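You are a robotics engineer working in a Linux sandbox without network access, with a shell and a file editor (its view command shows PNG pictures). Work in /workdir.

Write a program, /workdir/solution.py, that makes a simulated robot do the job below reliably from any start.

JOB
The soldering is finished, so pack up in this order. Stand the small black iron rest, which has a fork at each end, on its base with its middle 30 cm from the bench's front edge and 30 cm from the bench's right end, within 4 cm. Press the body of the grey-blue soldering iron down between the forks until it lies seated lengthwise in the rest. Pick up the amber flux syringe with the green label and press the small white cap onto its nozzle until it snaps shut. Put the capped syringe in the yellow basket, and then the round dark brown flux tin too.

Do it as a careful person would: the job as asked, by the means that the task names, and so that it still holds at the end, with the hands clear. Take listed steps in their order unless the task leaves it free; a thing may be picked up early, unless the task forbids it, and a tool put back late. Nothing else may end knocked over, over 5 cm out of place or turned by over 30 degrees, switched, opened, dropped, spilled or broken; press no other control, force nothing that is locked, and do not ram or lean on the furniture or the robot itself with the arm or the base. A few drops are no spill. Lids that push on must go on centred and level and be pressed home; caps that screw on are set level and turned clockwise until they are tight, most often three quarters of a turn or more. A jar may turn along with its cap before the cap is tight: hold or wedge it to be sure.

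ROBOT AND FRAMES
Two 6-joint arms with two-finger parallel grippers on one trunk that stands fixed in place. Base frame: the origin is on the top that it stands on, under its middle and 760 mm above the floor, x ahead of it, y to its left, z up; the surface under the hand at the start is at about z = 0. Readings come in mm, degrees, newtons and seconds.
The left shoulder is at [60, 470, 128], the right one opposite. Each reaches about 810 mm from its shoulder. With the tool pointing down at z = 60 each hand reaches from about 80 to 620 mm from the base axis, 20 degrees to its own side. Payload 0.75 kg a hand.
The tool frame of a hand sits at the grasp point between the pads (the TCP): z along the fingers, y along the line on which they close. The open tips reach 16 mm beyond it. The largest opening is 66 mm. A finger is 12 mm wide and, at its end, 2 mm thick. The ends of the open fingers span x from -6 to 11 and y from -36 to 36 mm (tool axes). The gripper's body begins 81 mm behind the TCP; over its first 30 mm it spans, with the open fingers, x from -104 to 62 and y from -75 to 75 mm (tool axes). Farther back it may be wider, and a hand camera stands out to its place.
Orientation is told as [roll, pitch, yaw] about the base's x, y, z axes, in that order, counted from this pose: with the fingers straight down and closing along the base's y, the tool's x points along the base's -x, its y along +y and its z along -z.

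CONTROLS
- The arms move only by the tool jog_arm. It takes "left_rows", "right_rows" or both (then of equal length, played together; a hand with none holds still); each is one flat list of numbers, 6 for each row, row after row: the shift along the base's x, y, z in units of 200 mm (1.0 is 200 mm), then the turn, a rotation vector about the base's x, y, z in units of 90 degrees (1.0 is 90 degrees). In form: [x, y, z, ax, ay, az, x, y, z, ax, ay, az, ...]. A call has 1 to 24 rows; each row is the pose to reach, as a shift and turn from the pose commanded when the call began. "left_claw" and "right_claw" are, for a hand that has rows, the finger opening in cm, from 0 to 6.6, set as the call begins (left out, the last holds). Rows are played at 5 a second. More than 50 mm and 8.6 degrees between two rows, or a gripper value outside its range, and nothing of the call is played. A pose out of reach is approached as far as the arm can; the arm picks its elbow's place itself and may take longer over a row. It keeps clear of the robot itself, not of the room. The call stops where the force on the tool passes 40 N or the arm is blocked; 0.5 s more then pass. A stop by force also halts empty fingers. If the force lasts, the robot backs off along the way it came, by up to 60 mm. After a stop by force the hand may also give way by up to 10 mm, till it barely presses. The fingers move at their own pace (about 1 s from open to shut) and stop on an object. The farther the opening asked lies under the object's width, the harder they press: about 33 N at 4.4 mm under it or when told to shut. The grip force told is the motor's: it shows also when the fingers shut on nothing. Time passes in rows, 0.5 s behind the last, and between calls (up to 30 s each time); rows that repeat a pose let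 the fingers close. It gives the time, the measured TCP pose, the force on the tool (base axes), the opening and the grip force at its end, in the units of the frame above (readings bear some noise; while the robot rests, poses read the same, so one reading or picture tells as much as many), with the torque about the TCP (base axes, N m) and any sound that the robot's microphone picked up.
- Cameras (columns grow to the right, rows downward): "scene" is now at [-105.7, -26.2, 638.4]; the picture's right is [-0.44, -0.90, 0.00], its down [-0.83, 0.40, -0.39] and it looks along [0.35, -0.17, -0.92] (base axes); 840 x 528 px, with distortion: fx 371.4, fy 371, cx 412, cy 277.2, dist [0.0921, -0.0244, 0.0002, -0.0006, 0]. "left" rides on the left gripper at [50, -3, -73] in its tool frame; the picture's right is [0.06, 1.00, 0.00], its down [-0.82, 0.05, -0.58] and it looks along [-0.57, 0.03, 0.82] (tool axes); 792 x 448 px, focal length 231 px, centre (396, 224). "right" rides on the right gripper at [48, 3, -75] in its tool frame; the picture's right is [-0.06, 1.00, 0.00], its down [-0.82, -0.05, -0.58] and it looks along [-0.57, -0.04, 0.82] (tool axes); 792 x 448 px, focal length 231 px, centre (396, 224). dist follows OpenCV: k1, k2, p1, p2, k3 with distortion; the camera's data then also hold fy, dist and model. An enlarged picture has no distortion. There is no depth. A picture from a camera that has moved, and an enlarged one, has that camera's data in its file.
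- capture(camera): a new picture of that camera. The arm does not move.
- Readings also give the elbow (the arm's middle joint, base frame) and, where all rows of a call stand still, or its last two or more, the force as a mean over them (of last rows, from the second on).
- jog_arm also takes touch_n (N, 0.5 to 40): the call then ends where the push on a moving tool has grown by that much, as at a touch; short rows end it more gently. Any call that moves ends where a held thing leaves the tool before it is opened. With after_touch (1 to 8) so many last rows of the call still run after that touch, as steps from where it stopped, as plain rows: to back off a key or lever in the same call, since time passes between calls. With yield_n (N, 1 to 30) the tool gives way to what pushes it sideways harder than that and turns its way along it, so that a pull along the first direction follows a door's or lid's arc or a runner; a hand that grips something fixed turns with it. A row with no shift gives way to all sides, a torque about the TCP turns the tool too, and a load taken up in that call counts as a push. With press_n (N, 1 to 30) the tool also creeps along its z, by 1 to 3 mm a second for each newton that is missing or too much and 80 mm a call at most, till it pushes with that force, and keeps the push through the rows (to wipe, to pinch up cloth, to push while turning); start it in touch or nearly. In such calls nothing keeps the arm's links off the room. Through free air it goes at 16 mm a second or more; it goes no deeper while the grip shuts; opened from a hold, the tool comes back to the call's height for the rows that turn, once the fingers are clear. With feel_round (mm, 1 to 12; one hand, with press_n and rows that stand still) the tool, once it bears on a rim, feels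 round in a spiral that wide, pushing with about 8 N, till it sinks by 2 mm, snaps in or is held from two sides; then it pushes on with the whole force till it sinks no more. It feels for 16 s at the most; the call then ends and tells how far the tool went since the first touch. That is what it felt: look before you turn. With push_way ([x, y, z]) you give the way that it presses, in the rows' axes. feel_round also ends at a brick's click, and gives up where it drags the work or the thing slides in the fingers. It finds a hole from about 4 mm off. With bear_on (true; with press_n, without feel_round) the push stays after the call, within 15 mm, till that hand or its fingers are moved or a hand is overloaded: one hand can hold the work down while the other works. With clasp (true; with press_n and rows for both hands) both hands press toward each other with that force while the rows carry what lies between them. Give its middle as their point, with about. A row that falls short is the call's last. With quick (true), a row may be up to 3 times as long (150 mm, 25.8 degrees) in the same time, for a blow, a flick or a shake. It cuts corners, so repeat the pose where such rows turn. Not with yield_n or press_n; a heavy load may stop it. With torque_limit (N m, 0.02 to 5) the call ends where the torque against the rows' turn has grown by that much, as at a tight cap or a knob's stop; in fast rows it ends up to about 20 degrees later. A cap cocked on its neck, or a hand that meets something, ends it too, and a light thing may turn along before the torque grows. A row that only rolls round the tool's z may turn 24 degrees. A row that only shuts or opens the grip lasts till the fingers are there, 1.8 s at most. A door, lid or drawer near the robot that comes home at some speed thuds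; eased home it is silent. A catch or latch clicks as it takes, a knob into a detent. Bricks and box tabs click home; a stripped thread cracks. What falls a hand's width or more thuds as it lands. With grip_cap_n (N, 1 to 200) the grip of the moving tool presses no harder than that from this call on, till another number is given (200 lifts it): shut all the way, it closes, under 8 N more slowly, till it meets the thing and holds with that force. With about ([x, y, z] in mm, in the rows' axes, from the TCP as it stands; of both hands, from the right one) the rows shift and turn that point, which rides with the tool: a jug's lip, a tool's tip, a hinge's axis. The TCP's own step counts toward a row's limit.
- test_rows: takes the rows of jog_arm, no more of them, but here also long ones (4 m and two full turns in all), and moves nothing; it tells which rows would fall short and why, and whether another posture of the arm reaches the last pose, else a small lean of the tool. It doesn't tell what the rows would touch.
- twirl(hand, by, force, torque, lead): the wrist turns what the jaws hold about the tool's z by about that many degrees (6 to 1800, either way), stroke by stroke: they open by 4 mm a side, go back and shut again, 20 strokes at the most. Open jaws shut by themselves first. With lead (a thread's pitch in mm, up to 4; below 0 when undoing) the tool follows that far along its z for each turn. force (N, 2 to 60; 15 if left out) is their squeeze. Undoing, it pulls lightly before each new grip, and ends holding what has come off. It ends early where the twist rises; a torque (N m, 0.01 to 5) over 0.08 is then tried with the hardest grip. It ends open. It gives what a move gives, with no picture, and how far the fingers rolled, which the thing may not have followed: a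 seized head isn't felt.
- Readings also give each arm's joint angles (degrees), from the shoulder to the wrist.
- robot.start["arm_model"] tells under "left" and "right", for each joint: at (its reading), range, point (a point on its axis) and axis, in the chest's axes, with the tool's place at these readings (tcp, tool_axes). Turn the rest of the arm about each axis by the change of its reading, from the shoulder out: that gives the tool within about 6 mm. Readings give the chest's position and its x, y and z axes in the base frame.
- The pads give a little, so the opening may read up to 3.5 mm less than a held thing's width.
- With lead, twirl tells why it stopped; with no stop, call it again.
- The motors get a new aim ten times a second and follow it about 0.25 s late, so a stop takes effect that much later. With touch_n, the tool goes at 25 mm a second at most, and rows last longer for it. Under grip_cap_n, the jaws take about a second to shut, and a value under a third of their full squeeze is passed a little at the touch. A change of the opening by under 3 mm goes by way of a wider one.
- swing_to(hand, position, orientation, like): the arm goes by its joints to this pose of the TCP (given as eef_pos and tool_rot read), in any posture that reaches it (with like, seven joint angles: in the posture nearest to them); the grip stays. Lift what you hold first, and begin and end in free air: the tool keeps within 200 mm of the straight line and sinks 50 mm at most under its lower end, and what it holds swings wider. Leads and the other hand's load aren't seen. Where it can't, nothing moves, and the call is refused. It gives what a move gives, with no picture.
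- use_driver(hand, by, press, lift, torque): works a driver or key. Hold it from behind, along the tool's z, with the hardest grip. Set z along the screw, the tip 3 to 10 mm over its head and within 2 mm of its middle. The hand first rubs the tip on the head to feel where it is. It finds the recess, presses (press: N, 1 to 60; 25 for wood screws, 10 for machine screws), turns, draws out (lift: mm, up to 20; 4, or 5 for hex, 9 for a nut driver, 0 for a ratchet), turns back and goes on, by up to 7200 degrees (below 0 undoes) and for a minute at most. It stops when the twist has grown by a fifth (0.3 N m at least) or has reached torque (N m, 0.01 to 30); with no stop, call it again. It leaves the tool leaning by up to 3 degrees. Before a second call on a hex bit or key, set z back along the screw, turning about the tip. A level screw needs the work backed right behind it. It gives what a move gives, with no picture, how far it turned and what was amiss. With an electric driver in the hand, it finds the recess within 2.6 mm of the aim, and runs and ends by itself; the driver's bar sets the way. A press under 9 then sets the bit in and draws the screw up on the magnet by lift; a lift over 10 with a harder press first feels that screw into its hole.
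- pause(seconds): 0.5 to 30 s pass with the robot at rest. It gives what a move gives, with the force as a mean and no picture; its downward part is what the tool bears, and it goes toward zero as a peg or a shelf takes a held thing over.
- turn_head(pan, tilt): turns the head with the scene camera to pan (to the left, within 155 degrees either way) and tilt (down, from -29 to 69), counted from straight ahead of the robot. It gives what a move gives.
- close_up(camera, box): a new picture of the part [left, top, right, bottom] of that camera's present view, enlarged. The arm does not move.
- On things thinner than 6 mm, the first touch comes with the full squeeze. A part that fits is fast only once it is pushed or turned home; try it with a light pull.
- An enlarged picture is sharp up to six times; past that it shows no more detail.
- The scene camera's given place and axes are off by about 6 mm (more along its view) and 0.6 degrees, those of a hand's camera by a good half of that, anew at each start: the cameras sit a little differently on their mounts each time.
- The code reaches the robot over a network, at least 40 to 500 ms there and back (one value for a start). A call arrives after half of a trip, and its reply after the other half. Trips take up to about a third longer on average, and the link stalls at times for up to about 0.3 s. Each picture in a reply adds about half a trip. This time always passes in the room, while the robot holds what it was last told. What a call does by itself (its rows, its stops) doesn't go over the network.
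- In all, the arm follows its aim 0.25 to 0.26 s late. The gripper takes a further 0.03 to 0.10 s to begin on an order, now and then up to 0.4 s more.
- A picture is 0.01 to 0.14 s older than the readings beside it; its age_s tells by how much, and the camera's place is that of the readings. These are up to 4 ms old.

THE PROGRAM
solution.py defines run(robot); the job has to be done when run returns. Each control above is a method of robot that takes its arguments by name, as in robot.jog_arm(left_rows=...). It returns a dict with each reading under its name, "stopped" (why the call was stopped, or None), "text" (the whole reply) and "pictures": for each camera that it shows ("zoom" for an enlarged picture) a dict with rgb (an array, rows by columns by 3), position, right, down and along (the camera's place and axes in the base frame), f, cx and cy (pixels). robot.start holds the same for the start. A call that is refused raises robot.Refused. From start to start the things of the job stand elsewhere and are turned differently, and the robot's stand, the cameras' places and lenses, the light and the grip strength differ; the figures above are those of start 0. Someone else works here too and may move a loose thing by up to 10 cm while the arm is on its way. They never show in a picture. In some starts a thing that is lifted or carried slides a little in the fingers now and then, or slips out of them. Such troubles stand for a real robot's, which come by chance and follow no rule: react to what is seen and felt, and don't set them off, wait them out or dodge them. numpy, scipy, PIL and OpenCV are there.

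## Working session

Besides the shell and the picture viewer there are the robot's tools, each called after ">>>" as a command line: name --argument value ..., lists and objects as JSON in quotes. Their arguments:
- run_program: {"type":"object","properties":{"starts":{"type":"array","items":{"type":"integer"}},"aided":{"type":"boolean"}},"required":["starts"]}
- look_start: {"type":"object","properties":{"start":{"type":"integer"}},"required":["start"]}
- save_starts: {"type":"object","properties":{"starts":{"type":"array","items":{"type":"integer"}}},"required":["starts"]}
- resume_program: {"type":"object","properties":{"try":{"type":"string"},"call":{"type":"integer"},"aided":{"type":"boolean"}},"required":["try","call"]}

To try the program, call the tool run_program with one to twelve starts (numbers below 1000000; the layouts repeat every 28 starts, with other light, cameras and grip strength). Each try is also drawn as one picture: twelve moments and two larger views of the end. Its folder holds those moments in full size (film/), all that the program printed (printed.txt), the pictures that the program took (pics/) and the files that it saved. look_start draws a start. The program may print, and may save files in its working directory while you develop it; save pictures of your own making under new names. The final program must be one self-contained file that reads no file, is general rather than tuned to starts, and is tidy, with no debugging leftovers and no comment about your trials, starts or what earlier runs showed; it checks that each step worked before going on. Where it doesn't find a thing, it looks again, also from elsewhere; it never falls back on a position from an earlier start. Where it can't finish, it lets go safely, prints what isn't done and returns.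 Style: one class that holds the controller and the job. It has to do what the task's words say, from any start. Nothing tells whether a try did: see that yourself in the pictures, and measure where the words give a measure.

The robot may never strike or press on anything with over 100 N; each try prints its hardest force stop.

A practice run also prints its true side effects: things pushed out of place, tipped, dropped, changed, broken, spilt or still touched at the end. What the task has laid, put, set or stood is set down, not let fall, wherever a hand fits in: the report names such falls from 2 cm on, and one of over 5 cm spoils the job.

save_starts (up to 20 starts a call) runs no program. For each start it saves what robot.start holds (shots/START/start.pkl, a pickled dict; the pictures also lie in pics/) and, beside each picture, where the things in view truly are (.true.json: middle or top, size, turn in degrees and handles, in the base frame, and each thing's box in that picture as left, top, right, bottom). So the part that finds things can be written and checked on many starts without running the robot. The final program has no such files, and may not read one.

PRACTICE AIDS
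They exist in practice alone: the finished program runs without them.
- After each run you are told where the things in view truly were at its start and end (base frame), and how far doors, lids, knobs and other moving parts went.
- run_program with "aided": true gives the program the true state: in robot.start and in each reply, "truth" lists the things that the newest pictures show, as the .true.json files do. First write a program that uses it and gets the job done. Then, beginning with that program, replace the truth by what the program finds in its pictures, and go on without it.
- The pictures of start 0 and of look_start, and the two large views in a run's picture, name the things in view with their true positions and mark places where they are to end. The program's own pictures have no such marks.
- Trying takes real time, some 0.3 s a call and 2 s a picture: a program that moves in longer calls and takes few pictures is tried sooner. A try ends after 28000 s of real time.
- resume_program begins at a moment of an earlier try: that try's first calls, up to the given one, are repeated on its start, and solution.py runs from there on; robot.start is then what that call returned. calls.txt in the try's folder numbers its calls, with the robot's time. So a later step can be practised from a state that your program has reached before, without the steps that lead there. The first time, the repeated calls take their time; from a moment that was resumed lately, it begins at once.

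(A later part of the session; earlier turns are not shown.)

```bash
cd /workdir && cat build.sh && wc -l src/*.py dev/*.py && cat src/p0.py src/p1.py
```

```text
#!/bin/sh
cd /workdir; cat src/p*.py > dev/sol.py
if [ -n "$1" ]; then cat dev/sol.py dev/logger.py $1 > solution.py; else cp dev/sol.py solution.py; fi
python -m pyflakes solution.py 2>/dev/null | grep -v redefinition; python -m py_compile solution.py
    79 src/p0.py
   178 src/p1.py
   273 src/p2.py
    74 src/p3.py
   133 src/p4.py
    58 src/p5.py
    38 dev/armfit.py
    40 dev/base.py
    57 dev/cal.py
    80 dev/e1.py
    16 dev/e2.py
    13 dev/fric.py
    81 dev/logger.py
    39 dev/off.py
    23 dev/reg0.py
    63 dev/reg1.py
   795 dev/sol.py
     9 dev/t1.py
    15 dev/t2.py
    18 dev/t3.py
    22 dev/t4.py
    21 dev/t5.py
    13 dev/t6.py
     9 dev/t7.py
    10 dev/t8.py
    10 dev/t9.py
    18 dev/util.py
  2185 total
"""Pack up the soldering bench: rest, iron, capped syringe and flux tin.

The head camera is calibrated on the wood grain of the bench, which also gives a map of that grain.
Each hand camera is calibrated on its own fingers and finds its place on the map, which corrects the
motor readings. Things are found by colour and measured by fitting their outlines. Units are mm and
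degrees; a pose is a 4 x 4 matrix in the base frame; a hand's pose is that of the point between its
fingertips.
"""
from itertools import product

import cv2
import numpy as np
from numpy.linalg import inv, norm
from scipy.optimize import least_squares
from scipy.spatial import ConvexHull
from scipy.spatial.transform import Rotation

SIDE = {'right': 1, 'left': -1}
SHOULDER = {hand: np.array([60.0, -470.0 * side, 128.2]) for hand, side in SIDE.items()}
UPPER_ARM = np.array([60.0, 0.0, 300.0])
FOREARM = 300.0
WRIST_TO_TCP = 200.0
TCP_TO_TIPS = np.array([3.3, 0.0, 17.0])
JOINT_LOW = np.array([-170, -100, 22, -170, 22, -170])
JOINT_HIGH = np.array([170, 67, 174, 170, 122, 170])
STIFFNESS = np.array([1.0, 3.8, 5.5, 1.4, 1.2, 0.2])  # N m for each degree that a command leads its joint

MAP_CORNER = np.array([-260, -720])
MAP_SIZE = (780, 1140)
SURVEY_VIEWS = ((80, 69), (35, 42), (-40, 42), (-80, 69), (0, 69))
SEARCH_VIEWS = ((0, 69), (-70, 69), (70, 69))

RIM_HEIGHT = 94
ROUND = ('cap', 'tin')

# Tones relative to the bench's wood: the usual value and the tolerance.
COLOURS = {
    'black': ((-0.15, -0.25, 0.03), (0.45, 0.13, 0.035)),
    'blue': ((-0.1, -0.55, 0.02), (1.3, 0.17, 0.05)),
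    'amber': ((0.25, 0.48, 0.18), (0.6, 0.27, 0.09)),
    'green': ((0.0, -0.35, 0.18), (0.8, 0.2, 0.09)),
    'white': ((0.95, -0.26, 0.03), (0.45, 0.15, 0.05)),
    'brown': ((-0.15, -0.04, 0.052), (0.7, 0.14, 0.03)),
    'yellow': ((0.2, 1.6, 0.9), (1.2, 1.6, 0.75)),
}
# How a thing looks from above: the heights of its origin and of its top, the radius of its corners, the
# least score of a match, and its patches of colour, each as (colour, least x, greatest x, half width).
LOOKS = {
    'basket': (0, RIM_HEIGHT, 38, 0.25, [('yellow', -119, 119, 66)]),
    'syringe': (9, 10, 0, 0.4, [('amber', -36, -15, 9), ('green', -15, 21, 9), ('amber', 21, 36, 9), ('white', 36, 43, 6)]),
    'rest': (0, 8, 5, 0.5, [('black', -56, 56, 23)]),
    'iron': (8.5, 11, 4, 0.5, [('blue', -58, 58, 11)]),
    'tin': (5, 7, 27, 0.33, [('brown', -27, 27, 27)]),
    'cap': (6, 7, 7, 0.5, [('white', -7, 7, 7)]),
}
WIDTH = {'rest': 44, 'iron': 20, 'syringe': 18, 'cap': 13, 'tin': 53}
GRIP_POINT = {'rest': (-2, 0, 0.8), 'iron': (9, 0, -5.5), 'syringe': (0, 0, -5.5), 'cap': (0, 0, -2.5), 'tin': (0, 0, -3)}

PLAY = 20
HOVER = 45
SAFE_GAP = 15


class PackUp:
    """The controller and the job."""

    def __init__(self, robot):
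        self.robot = robot
        self.state = dict(robot.start)
        self.random = np.random.default_rng(0)
        self.shapes = self.make_shapes()
        self.mount = {camera: np.eye(4) for camera in ('scene', *SIDE)}
        self.joint_error = {hand: np.zeros(6) for hand in SIDE}
        self.lead = {hand: np.zeros(6) for hand in SIDE}
        self.loads = {hand: {} for hand in SIDE}
        self.places = {'robot': np.eye(4)}
        self.cells = np.dstack([*(np.indices(MAP_SIZE) + MAP_CORNER[:, None, None]), np.zeros(MAP_SIZE)])
        self.clutter = np.empty((0, 3))
        self.grain = self.wood = self.corner = None
    # ------------------------------------------------------------------ geometry

    @staticmethod
    def frame(shift=(0, 0, 0), turn=(0, 0, 0)):
        """The pose with this position and rotation vector."""
        pose = np.eye(4)
        pose[:3, :3] = cv2.Rodrigues(np.radians(np.asarray(turn, float)))[0]
        pose[:3, 3] = shift
        return pose

    @staticmethod
    def apply(pose, points):
        return np.asarray(points, float) @ pose[:3, :3].T + pose[:3, 3]

    @staticmethod
    def step_to(start, end):
        """The shift and the rotation vector, in base axes, that lead from one pose to another."""
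        turn = Rotation.from_matrix(end[:3, :3] @ start[:3, :3].T).as_rotvec(degrees=True)
        return np.r_[end[:3, 3] - start[:3, 3], turn]

    @staticmethod
    def heading(pose):
        return np.degrees(np.arctan2(pose[1, 0], pose[0, 0]))

    def stepped(self, pose, step):
        result = self.frame(turn=step[3:]) @ pose
        result[:3, 3] = pose[:3, 3] + step[:3]
        return result

    def raised(self, pose, height):
        return self.frame((0, 0, height)) @ pose

    def pointing_down(self, point, yaw, pitch=0):
        """A hand pose with its x axis (the camera's side) toward yaw, leaning to that side by pitch."""
        return self.frame(point, (0, 0, yaw)) @ self.frame(turn=(0, pitch, 0)) @ self.frame(turn=(180, 0, 0))

    # ------------------------------------------------------------------ shapes, as lists of convex parts

    @staticmethod
    def part(points):
        hull = ConvexHull(points)
        return {'points': hull.points, 'faces': hull.simplices, 'planes': np.unique(hull.equations.round(5), axis=0)}

    def moved(self, pose, parts):
        return [self.part(self.apply(pose, part['points'])) for part in parts]

    def box(self, xs, ys, zs):
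        return self.part(list(product(xs, ys, zs)))

    def slab(self, *levels):
        """A part through level rounded rectangles, each as (z, half length, half width, corner radius)."""
        arc = np.radians(np.linspace(0, 90, 7))
        return self.part([(sx * (length - radius + radius * np.cos(a)), sy * (width - radius + radius * np.sin(a)), z)
                          for z, length, width, radius in levels for sx, sy, a in product((1, -1), (1, -1), arc)])

    def disc(self, *levels):
        """A part that is round about z, through (z, radius) levels."""
        return self.slab(*[(z, radius, radius, radius) for z, radius in levels])

    def rod(self, *sections, widen=1.0):
        """A part that is round about x, through (x, radius) sections."""
        return self.part([(x, widen * radius * np.cos(a), radius * np.sin(a))
                          for x, radius in sections for a in np.radians(np.arange(0, 360, 15))])

    def make_shapes(self):
        forks = [self.box(xs, ys, zs) for xs in ((30, 38), (-50, -42))
                 for ys, zs in (((-12, 12), (4, 18)), ((12, 17), (4, 28)), ((-17, -12), (4, 28)))]
        mast = [self.disc((0, 50), (65, 50)), self.disc((65, 35), (100, 35)),
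                *self.moved(self.frame((0, 0, 80), (0, -17.4, 0)), [self.disc((0, 18), (480, 18))])]
        base = [self.disc((0, 102), (20, 102)), self.disc((20, 70), (85, 70)), self.disc((85, 42), (150, 42)),
                self.box((-198, -60), (-50, 50), (0, 70))]
        return {
            'robot': mast + [part for x, y, _ in SHOULDER.values() for part in self.moved(self.frame((x, y, 0)), base)],
            'forearm': [self.box((-22, 22), (-38, 38), (0, FOREARM + 20))],
            'wrist': [self.box((-25, 19), (-75, 75), (-130, -92)), self.box((19, 60), (-14, 14), (-128, -88)),
                      self.box((-108, -25), (-24, 24), (-175, -113)), self.box((-45, 35), (-40, 40), (-217, -120))],
            'rest': [self.slab((0, 56, 22, 5), (4, 56, 22, 5)), *forks],
            'iron': [self.slab((-8.5, 56, 8.2, 3), (-6.7, 57.7, 10, 4), (6.7, 57.7, 10, 4), (8.5, 56, 8.2, 3)),
                     self.rod((57.8, 7), (69, 4)), self.rod((69, 2.6), (105, 2.6), (117.3, 0.3))],
            'syringe': [self.rod((-43, 9), (-37, 9), widen=4 / 3), self.rod((-37, 9), (-15, 9)),
                        self.rod((-15, 9), (21, 9)), self.rod((21, 9), (36, 9)), self.rod((36, 8.6), (43, 5))],
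            'cap': [self.disc((-6, 6.3), (5, 6.3), (6, 5.6))],
            'tin': [self.disc((-5, 26), (4, 26)), self.disc((4, 26.2), (5, 26.2))],
            'basket': [self.slab((0, 93, 33, 24), (86, 112, 58, 30)),
                       self.slab((86, 119.5, 66, 38), (RIM_HEIGHT, 119.5, 66, 38))],
        }

    def fingers(self, opening):
        """Both fingers, through sections given as (z, least x, greatest x, inner y, outer y)."""
        tip, knee, root = (0, -4.7, 4.7, 0, 0.4), (-45, -19.6, 12.6, 3.7, 23), (-70, -28, 23, 6, 27.3)
        slide = (-90, -24, 18, 7, 27.3)
        return [self.part([(x, side * (opening / 2 + y), z) for z, *span in pair for x in span[:2] for y in span[2:]])
                for pair in ((tip, knee), (knee, root, slide)) for side in (1, -1)]

    def scenery(self, *skip):
        """The pose and the parts of everything known, but for the things and hands to skip."""
        items = [(pose, self.shapes[name]) for name, pose in self.places.items() if name not in skip]
        for hand in (hand for hand in SIDE if hand not in skip):
            items.append((self.pose(hand), self.fingers(self.opening(hand))))
            items += [(self.pose(hand) @ pose, self.shapes[name]) for name, pose in self.loads[hand].items() if name not in skip]
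        return items

    def skin(self, part):
        """Points spread over a part's surface, about 4 mm apart."""
        corners = part['points'][part['faces']]
        areas = norm(np.cross(corners[:, 1] - corners[:, 0], corners[:, 2] - corners[:, 0]), axis=1) / 2
        faces = self.random.choice(corners, int(areas.sum() / 16), p=areas / areas.sum())
        return np.vstack([part['points'], np.einsum('ij,ijk->ik', self.random.dirichlet((1, 1, 1), len(faces)), faces)])

    @staticmethod
    def outside(part, points):
        """How far each point lies outside a part."""
        return (points @ part['planes'][:, :3].T + part['planes'][:, 3]).max(-1)

    def gap(self, pose, parts, points):
        """The least distance between the parts and the points, counted up to 30 mm."""
        points, least = self.apply(inv(pose), points), 30
        for part in parts:
            near = points
            for axis, (low, high) in enumerate(zip(part['points'].min(0) - least, part['points'].max(0) + least)):
                near = near[(near[:, axis] > low) & (near[:, axis] < high)]
            least = self.outside(part, near).min(initial=least)
        return least

    # ------------------------------------------------------------------ kinematics

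    def links(self, hand, joints):
        """Poses of the forearm (at the elbow) and of the hand."""
        side = SIDE[hand]
        upper = self.frame(SHOULDER[hand], (0, 0, side * joints[0])) @ self.frame(turn=(0, joints[1], 0))
        fore = upper @ self.frame(UPPER_ARM, (0, joints[2], 0)) @ self.frame(turn=(0, 0, side * joints[3]))
        wrist = fore @ self.frame((0, 0, FOREARM), (0, joints[4], 0)) @ self.frame(turn=(0, 0, side * joints[5]))
        return fore, wrist @ self.frame(TCP_TO_TIPS + (0, 0, WRIST_TO_TCP))

    def solve(self, hand, pose):
        """True joint angles for a hand pose, with the elbow up; the arm is stretched if it is too far."""
        side = SIDE[hand]
        x, y, z = self.apply(pose, -TCP_TO_TIPS - (0, 0, WRIST_TO_TCP)) - SHOULDER[hand]
        reach, upper = norm((x, y, z)), norm(UPPER_ARM)
        crank = np.arctan2(UPPER_ARM[0], UPPER_ARM[2])
        lift = np.arccos(min(1, (reach ** 2 + upper ** 2 - FOREARM ** 2) / (2 * reach * upper)))
        bend = np.arccos(min(1, (reach ** 2 - upper ** 2 - FOREARM ** 2) / (2 * upper * FOREARM)))
        waist, shoulder, elbow = np.degrees([np.arctan2(y, x), np.arccos(z / reach) - lift - crank, bend + crank])
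        rest = inv(self.frame(turn=(0, 0, waist)) @ self.frame(turn=(0, shoulder + elbow, 0))) @ pose
        roll, pitch, twist = np.degrees([np.arctan2(rest[1, 2], rest[0, 2]), np.arccos(np.clip(rest[2, 2], -1, 1)),
                                         np.arctan2(rest[2, 1], -rest[2, 0])])
        return np.array([side * waist, shoulder, elbow, side * roll, pitch, side * twist])

    def joint_room(self, hand, pose):
        """How many degrees the tightest joint has left at a pose."""
        joints = self.solve(hand, pose) - self.joint_error[hand]
        return min((joints - JOINT_LOW).min(), (JOINT_HIGH - joints).min())

    def reading(self, hand):
        """The hand's pose as its motors tell it."""
        pose = self.frame(self.state[f'{hand}_eef_pos'])
        pose[:3, :3] = Rotation.from_euler('xyz', self.state[f'{hand}_tool_rot'], degrees=True).as_matrix()
        return pose @ self.frame(turn=(0, 180, 0)) @ self.frame(TCP_TO_TIPS)

    def joints(self, hand):
        return self.solve(hand, self.reading(hand))

    def correction(self, hand, error):
        """What turns the present readings into true poses, if the joints are off by error."""
        joints = np.delete(self.state[f'{hand}_joint angles'], 2)
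        return self.links(hand, joints + error)[1] @ inv(self.links(hand, joints)[1])

    def pose(self, hand):
        return self.correction(hand, self.joint_error[hand]) @ self.reading(hand)

    def opening(self, hand):
        return self.state[f'{hand}_width']

    def call(self, control, **arguments):
        reply = getattr(self.robot, control)(**arguments)
        self.state.update(reply)
        return reply
```

```bash
cd /workdir && cat src/p2.py src/p3.py
```

```text
    # ------------------------------------------------------------------ pictures

    def make_view(self, camera, picture):
        """A picture with its lens and with its camera's pose, as told and as corrected."""
        told = self.frame(picture['position'])
        told[:3, :3] = Rotation.from_matrix(np.column_stack([picture[k] for k in ('right', 'down', 'along')])).as_matrix()
        return self.corrected({'camera': camera, 'rgb': np.asarray(picture['rgb'], np.float32), 'told': told,
                               'focal': np.array([picture['f'], picture.get('fy', picture['f'])]),
                               'centre': np.array([picture['cx'], picture['cy']]) - 0.5, 'dist': picture.get('dist')})

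    def corrected(self, view):
        """Bring the pose of a camera's newest view up to date with the calibration."""
        camera = view['camera']
        view['pose'] = view['told'] @ self.mount[camera]
        if camera in SIDE:
            view['pose'] = self.correction(camera, self.joint_error[camera]) @ view['pose']
        return view

    def capture(self, camera):
        return self.make_view(camera, self.call('capture', camera=camera)['pictures'][camera])

    def close_up(self, view, point, radius):
        """An enlarged picture of the ball round a point, by the camera that has just taken the view."""
        middle = self.project(view, point)
        half = max(radius * view['focal'][0] / self.apply(inv(view['pose']), point)[2], view['rgb'].shape[0] / 12)
        size = view['rgb'].shape[1::-1]
        middle = np.clip(middle, 0, size)
        box = np.clip([middle - half, middle + half], 0, size).round().astype(int).ravel().tolist()
        return self.make_view(view['camera'], self.call('close_up', camera=view['camera'], box=box)['pictures']['zoom'])

    def look_round(self, pan, tilt):
        if norm(np.subtract(self.state['head pan, tilt'], (pan, tilt))) > 1:
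            self.call('turn_head', pan=pan, tilt=tilt)
        return self.capture('scene')

    def project(self, view, points):
        local = self.apply(inv(view['pose']), points)
        flat = local[..., :2] / np.maximum(local[..., 2:], 1)
        if view['dist'] is not None:
            k1, k2, p1, p2, k3 = view['dist']
            square = np.minimum((flat ** 2).sum(-1, keepdims=True), 3)
            flat = (flat * (1 + square * (k1 + square * (k2 + square * k3)) + 2 * (flat @ (p2, p1))[..., None])
                    + square * (p2, p1))
        return flat * view['focal'] + view['centre']

    @staticmethod
    def within(view, pixels):
        return ((pixels > 2) & (pixels < np.subtract(view['rgb'].shape[1::-1], 3))).all(-1)

    @staticmethod
    def sample(image, pixels):
        return cv2.remap(image, pixels.astype(np.float32), None, cv2.INTER_LINEAR, borderMode=cv2.BORDER_REPLICATE)

    @staticmethod
    def blur(image, sigma):
        return cv2.GaussianBlur(np.asarray(image, np.float32), (0, 0), sigma)

    @staticmethod
    def tones(rgb):
        """Brightness, warmth and greenness, on a logarithmic scale."""
        red, green, blue = np.moveaxis(np.log(rgb + 10), -1, 0)
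        return np.stack([(red + green + blue) / 3, red - blue, green - (red + blue) / 2], -1)

    def from_above(self, view, cells, screens=()):
        """The view's colours at a grid of points, and which of them it shows beside the screening things."""
        pixels = self.project(view, cells)
        free = np.ones(view['rgb'].shape[:2], np.uint8)
        for pose, parts in screens:
            for part in parts:
                points = self.apply(pose, part['points'])
                if self.apply(inv(view['pose']), points)[:, 2].min() > 1:
                    cv2.fillConvexPoly(free, cv2.convexHull(self.project(view, points).astype(np.int32)), 0)
        free = cv2.erode(free, np.ones((9, 9)))
        return self.sample(view['rgb'], pixels), self.within(view, pixels) & (self.sample(free, pixels) > 0)

    @staticmethod
    def window(point, radius):
        """The slices of the map that lie round a point."""
        middle = np.round(point[:2] - MAP_CORNER).astype(int)
        return tuple(slice(np.clip(m - radius, 0, size - 1), max(m + radius, 1)) for m, size in zip(middle, MAP_SIZE))

    # ------------------------------------------------------------------ calibration on the wood grain

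    def against_wood(self, rgb, likely):
        """Tones relative to those of the wood, which is most of what the mask 'likely' covers."""
        tones = self.tones(self.blur(rgb, 1.2))
        return tones - (np.median(tones[likely], axis=0) if likely.any() else 0)

    def grain_of(self, view, cells, likely):
        """The pattern of the wood at a grid of points on the bench, and where it is seen."""
        rgb, shown = self.from_above(view, cells, self.scenery())
        tones = self.against_wood(rgb, likely & shown)
        wood = shown & (abs(tones - (-0.1, 0.06, 0)) < (0.6, 0.18, 0.035)).all(-1)
        wood = cv2.erode(cv2.medianBlur(wood.astype(np.uint8), 5), np.ones((5, 5)))

        def smooth(image, sigma):
            return self.blur(image * wood, sigma) / (self.blur(wood, sigma) + 1e-4)

        pattern = tones[..., 0] - smooth(tones[..., 0], 6)
        return (wood * pattern / np.sqrt(smooth(pattern ** 2, 8) + 2e-5)).astype(np.float32), wood > 0

    @staticmethod
    def match_grain(cells, pattern, reference, shared, reach, stride):
        """Patches of one pattern: their places, their places in the other, and how sure each axis is."""
        half, found = 17, []
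        cover = cv2.blur(shared.astype(np.float32), (2 * half + 1, 2 * half + 1))
        edge = half + reach
        for i, j in product(*(range(edge, size - edge, stride) for size in shared.shape)):
            if cover[i, j] < 0.7:
                continue
            scores = cv2.matchTemplate(reference[i - edge:i + edge + 1, j - edge:j + edge + 1],
                                       pattern[i - half:i + half + 1, j - half:j + half + 1], cv2.TM_CCORR_NORMED)
            _, best, _, (b, a) = cv2.minMaxLoc(scores)
            if best > 0.5 and 0 < a < 2 * reach and 0 < b < 2 * reach:
                before, after = scores[(a - 1, a), (b, b - 1)], scores[(a + 1, a), (b, b + 1)]
                sharpness = 2 * best - before - after + 1e-6
                shift = np.subtract((a, b), reach) + (after - before) / (2 * sharpness)
                found.append([cells[i, j], cells[i, j] + (*shift, 0), (*np.sqrt(sharpness * 10), 0)])
        return np.reshape(found, (-1, 3, 3)).transpose(1, 0, 2)

    @staticmethod
    def on_bench(pose, rays):
        """Where rays, given in the frame of a camera with this pose, meet the bench."""
        rays = rays @ pose[:3, :3].T
        return pose[:3, 3] - rays * pose[2, 3] / rays[:, 2:]

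    def calibrate_head(self):
        """Find the head camera's mount that makes its views of the bench agree, and map the grain."""
        views = [self.look_round(*head) for head in SURVEY_VIEWS]
        beside_mast = (abs(self.cells[..., 0] - 30) < 70) & (abs(abs(self.cells[..., 1]) - 200) < 120)
        mount = np.zeros(6)

        def disagreement(guess):
            poses = [view['told'] @ self.frame(guess[:3], guess[3:]) for view in views]
            gaps = [((self.on_bench(pose, rays) - self.on_bench(poses[-1], others)) * weights).ravel()
                    for pose, (rays, others, weights) in zip(poses, pairs)]
            return np.concatenate([*gaps, guess / (25, 25, 40, 3, 3, 3)])

        for reach, scales in ((36, (8, 2, 0.5)), (5, (0.2,)), (0, ())):
            for view in views:
                view['pose'] = view['told'] @ self.frame(mount[:3], mount[3:])
            patterns, woods = zip(*(self.grain_of(view, self.cells, beside_mast) for view in views))
            pairs = []
            for view, pattern, wood in zip(views[:-1] if reach else (), patterns, woods):
                here, there, weights = self.match_grain(self.cells, pattern, patterns[-1], wood & woods[-1], reach, 18)
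                pairs.append((self.apply(inv(view['pose']), here), self.apply(inv(views[-1]['pose']), there), weights))
            for scale in scales:
                mount = least_squares(disagreement, mount, loss='cauchy', f_scale=scale).x
        self.mount['scene'] = self.frame(mount[:3], mount[3:])
        self.wood = np.any(woods, axis=0)
        self.grain = (np.sum(patterns, axis=0) / np.maximum(np.sum(woods, axis=0), 1)).astype(np.float32)

    def register(self, view, doubt):
        """Correct a hand's joint errors, known to 'doubt' degrees, by the grain in its view; say if that worked."""
        hand = view['camera']
        known, mounted = self.joint_error[hand], view['told'] @ self.mount[hand]
        window = self.window(view['pose'][:3, 3], 330)
        cells, agree = self.cells[window], []

        def misfit(error):
            gaps = (self.on_bench(self.correction(hand, error) @ mounted, rays) - there) * weights
            return np.r_[gaps.ravel(), 0.15 * (error - known) / doubt]

        for reach, scales in ((int(12 + 8 * doubt), (6, 2, 0.5)), (8, (0.5, 0.2)), (4, (0.2,))):
            pattern, wood = self.grain_of(self.corrected(view), cells, self.wood[window])
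            here, there, weights = self.match_grain(cells, pattern, self.grain[window], wood & self.wood[window], reach, 13)
            rays = self.apply(inv(view['pose']), here)
            for scale in scales:
                self.joint_error[hand] = least_squares(misfit, self.joint_error[hand], loss='cauchy', f_scale=scale).x
            agree = norm(misfit(self.joint_error[hand])[:-6].reshape(-1, 3), axis=1) < 0.5
        worked = sum(agree) >= max(25, 0.6 * len(agree))
        if not worked:
            self.joint_error[hand] = known
        self.corrected(view)
        return worked

    def look(self, hand):
        view = self.capture(hand)
        self.register(view, 0.7)
        return view

    def calibrate_hand(self, view):
        """Find a hand camera's mount from the fingers in its view, then the joint errors; say if that worked."""
        hand = view['camera']
        told = self.reading(hand)
        fingers = self.fingers(self.opening(hand))
        seen, quality = told, 0
        for spread in ((5, 5, 7, 0, 0, 0), (2, 2, 2, 0.2, 0.2, 0.2)):
            seen, quality = self.fit(fingers[:2], seen, [{**view, 'pose': view['told']}], spread, [(seen, fingers[2:])])
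        if quality < 0.6:
            return False
        self.mount[hand] = inv(view['told']) @ told @ inv(seen) @ view['told']
        return self.register(view, 3)

    # ------------------------------------------------------------------ fitting outlines

    def hidden(self, eye, points, pose, part, margin):
        """Which points have a convex part, grown by margin, between them and the eye."""
        planes, local = part['planes'], inv(pose)
        start = self.apply(local, eye) @ planes[:, :3].T + planes[:, 3] - margin
        end = self.apply(local, points) @ planes[:, :3].T + planes[:, 3] - margin
        crossing = start / np.where(start == end, 1e-9, start - end)
        enters = np.where(end <= start, crossing, 0).max(1).clip(0)
        return enters < np.where(end > start, crossing, 1).min(1).clip(None, 1)

    def outline(self, parts, pose, view, screens):
        """Points on the visible outlines of the parts, and the outlines' normals in the picture."""
        points, normals = [], []
        spacing = norm(np.ptp(np.vstack([part['points'] for part in parts]), axis=0)) ** 0.5 / 7
        for part in parts:
            corners = self.apply(pose, part['points'])
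            ring = corners[cv2.convexHull(self.project(view, corners).astype(np.float32), returnPoints=False).ravel()]
            ring = np.vstack([ring, ring[0]])
            run = np.r_[0, np.cumsum(norm(np.diff(ring, axis=0), axis=1))]
            marks = np.arange(spacing / 2, run[-1], spacing)
            points.append(np.column_stack([np.interp(marks, run, column) for column in ring.T]))
            along = np.diff(self.project(view, ring), axis=0)[np.searchsorted(run, marks) - 1]
            normals.append(along[:, ::-1] * (1, -1) / (norm(along, axis=1, keepdims=True) + 1e-9))
        points, normals = np.vstack(points), np.vstack(normals)
        visible = self.within(view, self.project(view, points))
        for place, screen, margin in [(pose, parts, -0.2), *((*screen, 0.7) for screen in screens)]:
            for part in screen:
                visible &= ~self.hidden(view['pose'][:3, 3], points, place, part, margin)
        return points[visible], normals[visible]

    def edge_profiles(self, points, normals, pose, view, reach, tolerance):
        """For each outline point: how edge-like the view is along its normal, and how a change of pose moves it."""
        scale = view['focal'][0] / np.median(self.apply(inv(view['pose']), points)[:, 2])
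        step = max(0.5, 0.12 * scale)
        count = int(min(reach * scale / step, 300)) + 6
        pixels = self.project(view, points)
        lines = pixels[:, None] + normals[:, None] * step * np.arange(-count, count + 1)[:, None]
        sideways = normals[:, None, ::-1] * (2 * step, -2 * step)
        image = self.blur(view['rgb'], 1.2 * step)
        tones = self.tones(np.mean([self.sample(image, lines + k * sideways) for k in (-1, 0, 1)], axis=0))
        change = np.pad(norm((tones[:, 4:] - tones[:, :-4]) * (1, 1.25, 2.5), axis=2), ((0, 0), (2, 2)))
        peaks = (change >= cv2.dilate(change, np.ones((1, 5)))) * change ** 3 / (change ** 3 + 0.09 ** 3)
        width = max(tolerance * scale / step, 1.8)
        profiles = np.max([np.roll(peaks, k, axis=1) * np.exp(-0.5 * (k / width) ** 2)
                           for k in range(-int(2.5 * width), int(2.5 * width) + 1)], axis=0)
        profiles[:, (0, -1)] = 0
        local = self.apply(inv(pose), points)
        slopes = [((self.project(view, self.apply(pose @ self.frame(d[:3], d[3:]), local)) - pixels) * normals).sum(1)
                  for d in np.eye(6) * 0.1]
        return profiles.astype(np.float32), np.array(slopes) / (0.1 * step)

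    def fit(self, parts, pose, views, spread, screens):
        """The pose near a guess at which the parts' outlines lie on edges, and the share of them that does.

        The spread tells how far the guess may be off, as shifts and turns along the guess's own axes.
        """
        guess, spread, total, quality = pose, np.array(spread, float), np.zeros(6), 0.0
        for share, tolerance in ((1, 1.0), (0.4, 0.6), (0.15, 0.4)):
            reach = 3 + 3 * share * spread.max()
            outlines = [self.outline(parts, pose, view, screens) for view in views]
            evidence = [self.edge_profiles(points, normals, pose, view, reach, tolerance)
                        for view, (points, normals) in zip(views, outlines) if len(points)]
            count = sum(len(profiles) for profiles, _ in evidence)
            if count < 12:
                return guess, 0.0
            mean, scatter = np.zeros(6), np.diag(spread * share)
            for _ in range(7):
                tries = mean + self.random.normal(size=(1200, len(scatter))) @ scatter
                scores = sum(self.sample(profiles, np.dstack(np.broadcast_arrays(
                    tries @ slopes + profiles.shape[1] // 2, np.arange(len(profiles))))).sum(1)
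                    for profiles, slopes in evidence) / count
                best = np.argsort(0.004 * (((total + tries) / (spread + 1e-9)) ** 2).sum(1) - scores)[:40]
                mean, quality = tries[best[:5]].mean(0), scores[best[0]]
                scatter = (tries[best] - mean) / np.sqrt(len(best))
            total += mean
            pose = guess @ self.frame(total[:3], total[3:])
        return pose, float(quality)


    # ------------------------------------------------------------------ finding things

    def likeness(self, view, height, colour):
        """How much every second cell of the map, raised to a height, has a colour: from 0 to 1."""
        rgb, shown = self.from_above(view, self.cells[::2, ::2] + (0, 0, height))
        usual, tolerance = COLOURS[colour]
        off = (self.against_wood(rgb, self.wood[::2, ::2] & shown) - usual) / tolerance
        return (shown / (1 + np.square(np.square(off)).sum(-1))).astype(np.float32)

    def candidates(self, name, view):
        """Up to five poses on the bench at which the view has the colours of a thing, each with a score."""
        middle, top, radius, least, patches = LOOKS[name]
        cells = self.cells[::2, ::2]
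        reach = int(max(np.hypot(high, half) for _, _, high, half in patches) / 2) + 8
        offsets = 2.0 * np.moveaxis(np.mgrid[-reach:reach + 1, -reach:reach + 1, :1], 0, -1)[:, :, 0]
        yaws = np.arange(0, 360, 360 if name in ROUND else 7.5)
        scores = np.zeros((len(yaws), *cells.shape[:2]), np.float32)
        for colour, low, high, half in patches:
            likeness = self.likeness(view, top, colour)
            for score, yaw in zip(scores, yaws):
                x, y, _ = np.moveaxis(self.apply(self.frame(turn=(0, 0, -yaw)), offsets), -1, 0)
                beyond = norm((np.array([low - x, x - high, abs(y) - half]) + radius).clip(0), axis=0) - radius
                patch, border = abs(beyond + 7) <= 7, abs(beyond - 8) < 5
                score += cv2.filter2D(likeness, -1, patch / patch.sum() - border / border.sum()) / len(patches)
        scores *= (self.apply(inv(self.corner), cells)[..., :2] > 0).all(-1)
        if name == 'cap':
            scores *= self.blur(self.wood[::2, ::2], 12) > 0.25
        found = []
        for _ in range(5):
            turn, i, j = np.unravel_index(scores.argmax(), scores.shape)
            if scores[turn, i, j] > least:
                found.append((self.frame(cells[i, j] + (0, 0, middle), (0, 0, yaws[turn])), scores[turn, i, j]))
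            scores[:, norm(cells - cells[i, j], axis=-1) < 1.5 * reach] = 0
        return found

    def measure(self, name, pose, views, doubt):
        """Fit a thing that lies on the bench, its place known to 'doubt' mm."""
        spread = (doubt, doubt, 0, 0, 0, 0 if name in ROUND else doubt)
        return self.fit(self.shapes[name], pose, views, spread, self.scenery(name))

    def enlarge(self, view, name, pose):
        size = max(norm(part['points'], axis=1).max() for part in self.shapes[name])
        return self.close_up(view, pose[:3, 3], size + 10)

    def find(self, name):
        """Search for a thing with the head camera, from several sides if need be; say if it is found."""
        self.places.pop(name, None)
        for head in SEARCH_VIEWS:
            view = self.look_round(*head)
            fits = [(*self.measure(name, pose @ self.frame(turn=(0, 0, flip)), [view], 4), score)
                    for pose, score in self.candidates(name, view) for flip in (0, 180)
                    if all(self.gap(place, parts, pose[None, :3, 3]) > 2 for place, parts in self.scenery())]
            for pose, quality, _ in sorted(fits, key=lambda found: -found[1] - found[2])[:1]:
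                detail = self.enlarge(view, name, pose)
                pose, quality = max((self.measure(name, pose @ self.frame(turn=(0, 0, flip)), [detail], 3) for flip in (0, 180)),
                                    key=lambda found: found[1])
                if quality > 0.45:
                    self.places[name] = pose
                    return True
        return False

    def find_corner(self):
        """The pose of the bench's front right corner, with x leading away from the front edge."""
        wood = self.cells[cv2.morphologyEx(self.wood.astype(np.uint8), cv2.MORPH_OPEN, np.ones((15, 15))) > 0]
        marks, yaws = np.arange(-900, 900, 3), np.arange(-20, 20.1, 0.5)

        def profile(yaw):
            return np.histogram(wood @ self.frame(turn=(0, 0, yaw))[:3, 0], marks)[0] / 3

        rises = np.array([counts[2:] - counts[:-2] for counts in map(profile, yaws)])
        turn, front = np.unravel_index(rises.argmax(), rises.shape)
        end = np.argmax(profile(yaws[turn] + 90) > 60)
        return self.frame(turn=(0, 0, yaws[turn])) @ self.frame((marks[front + 1], marks[end] - 2, 0))
```

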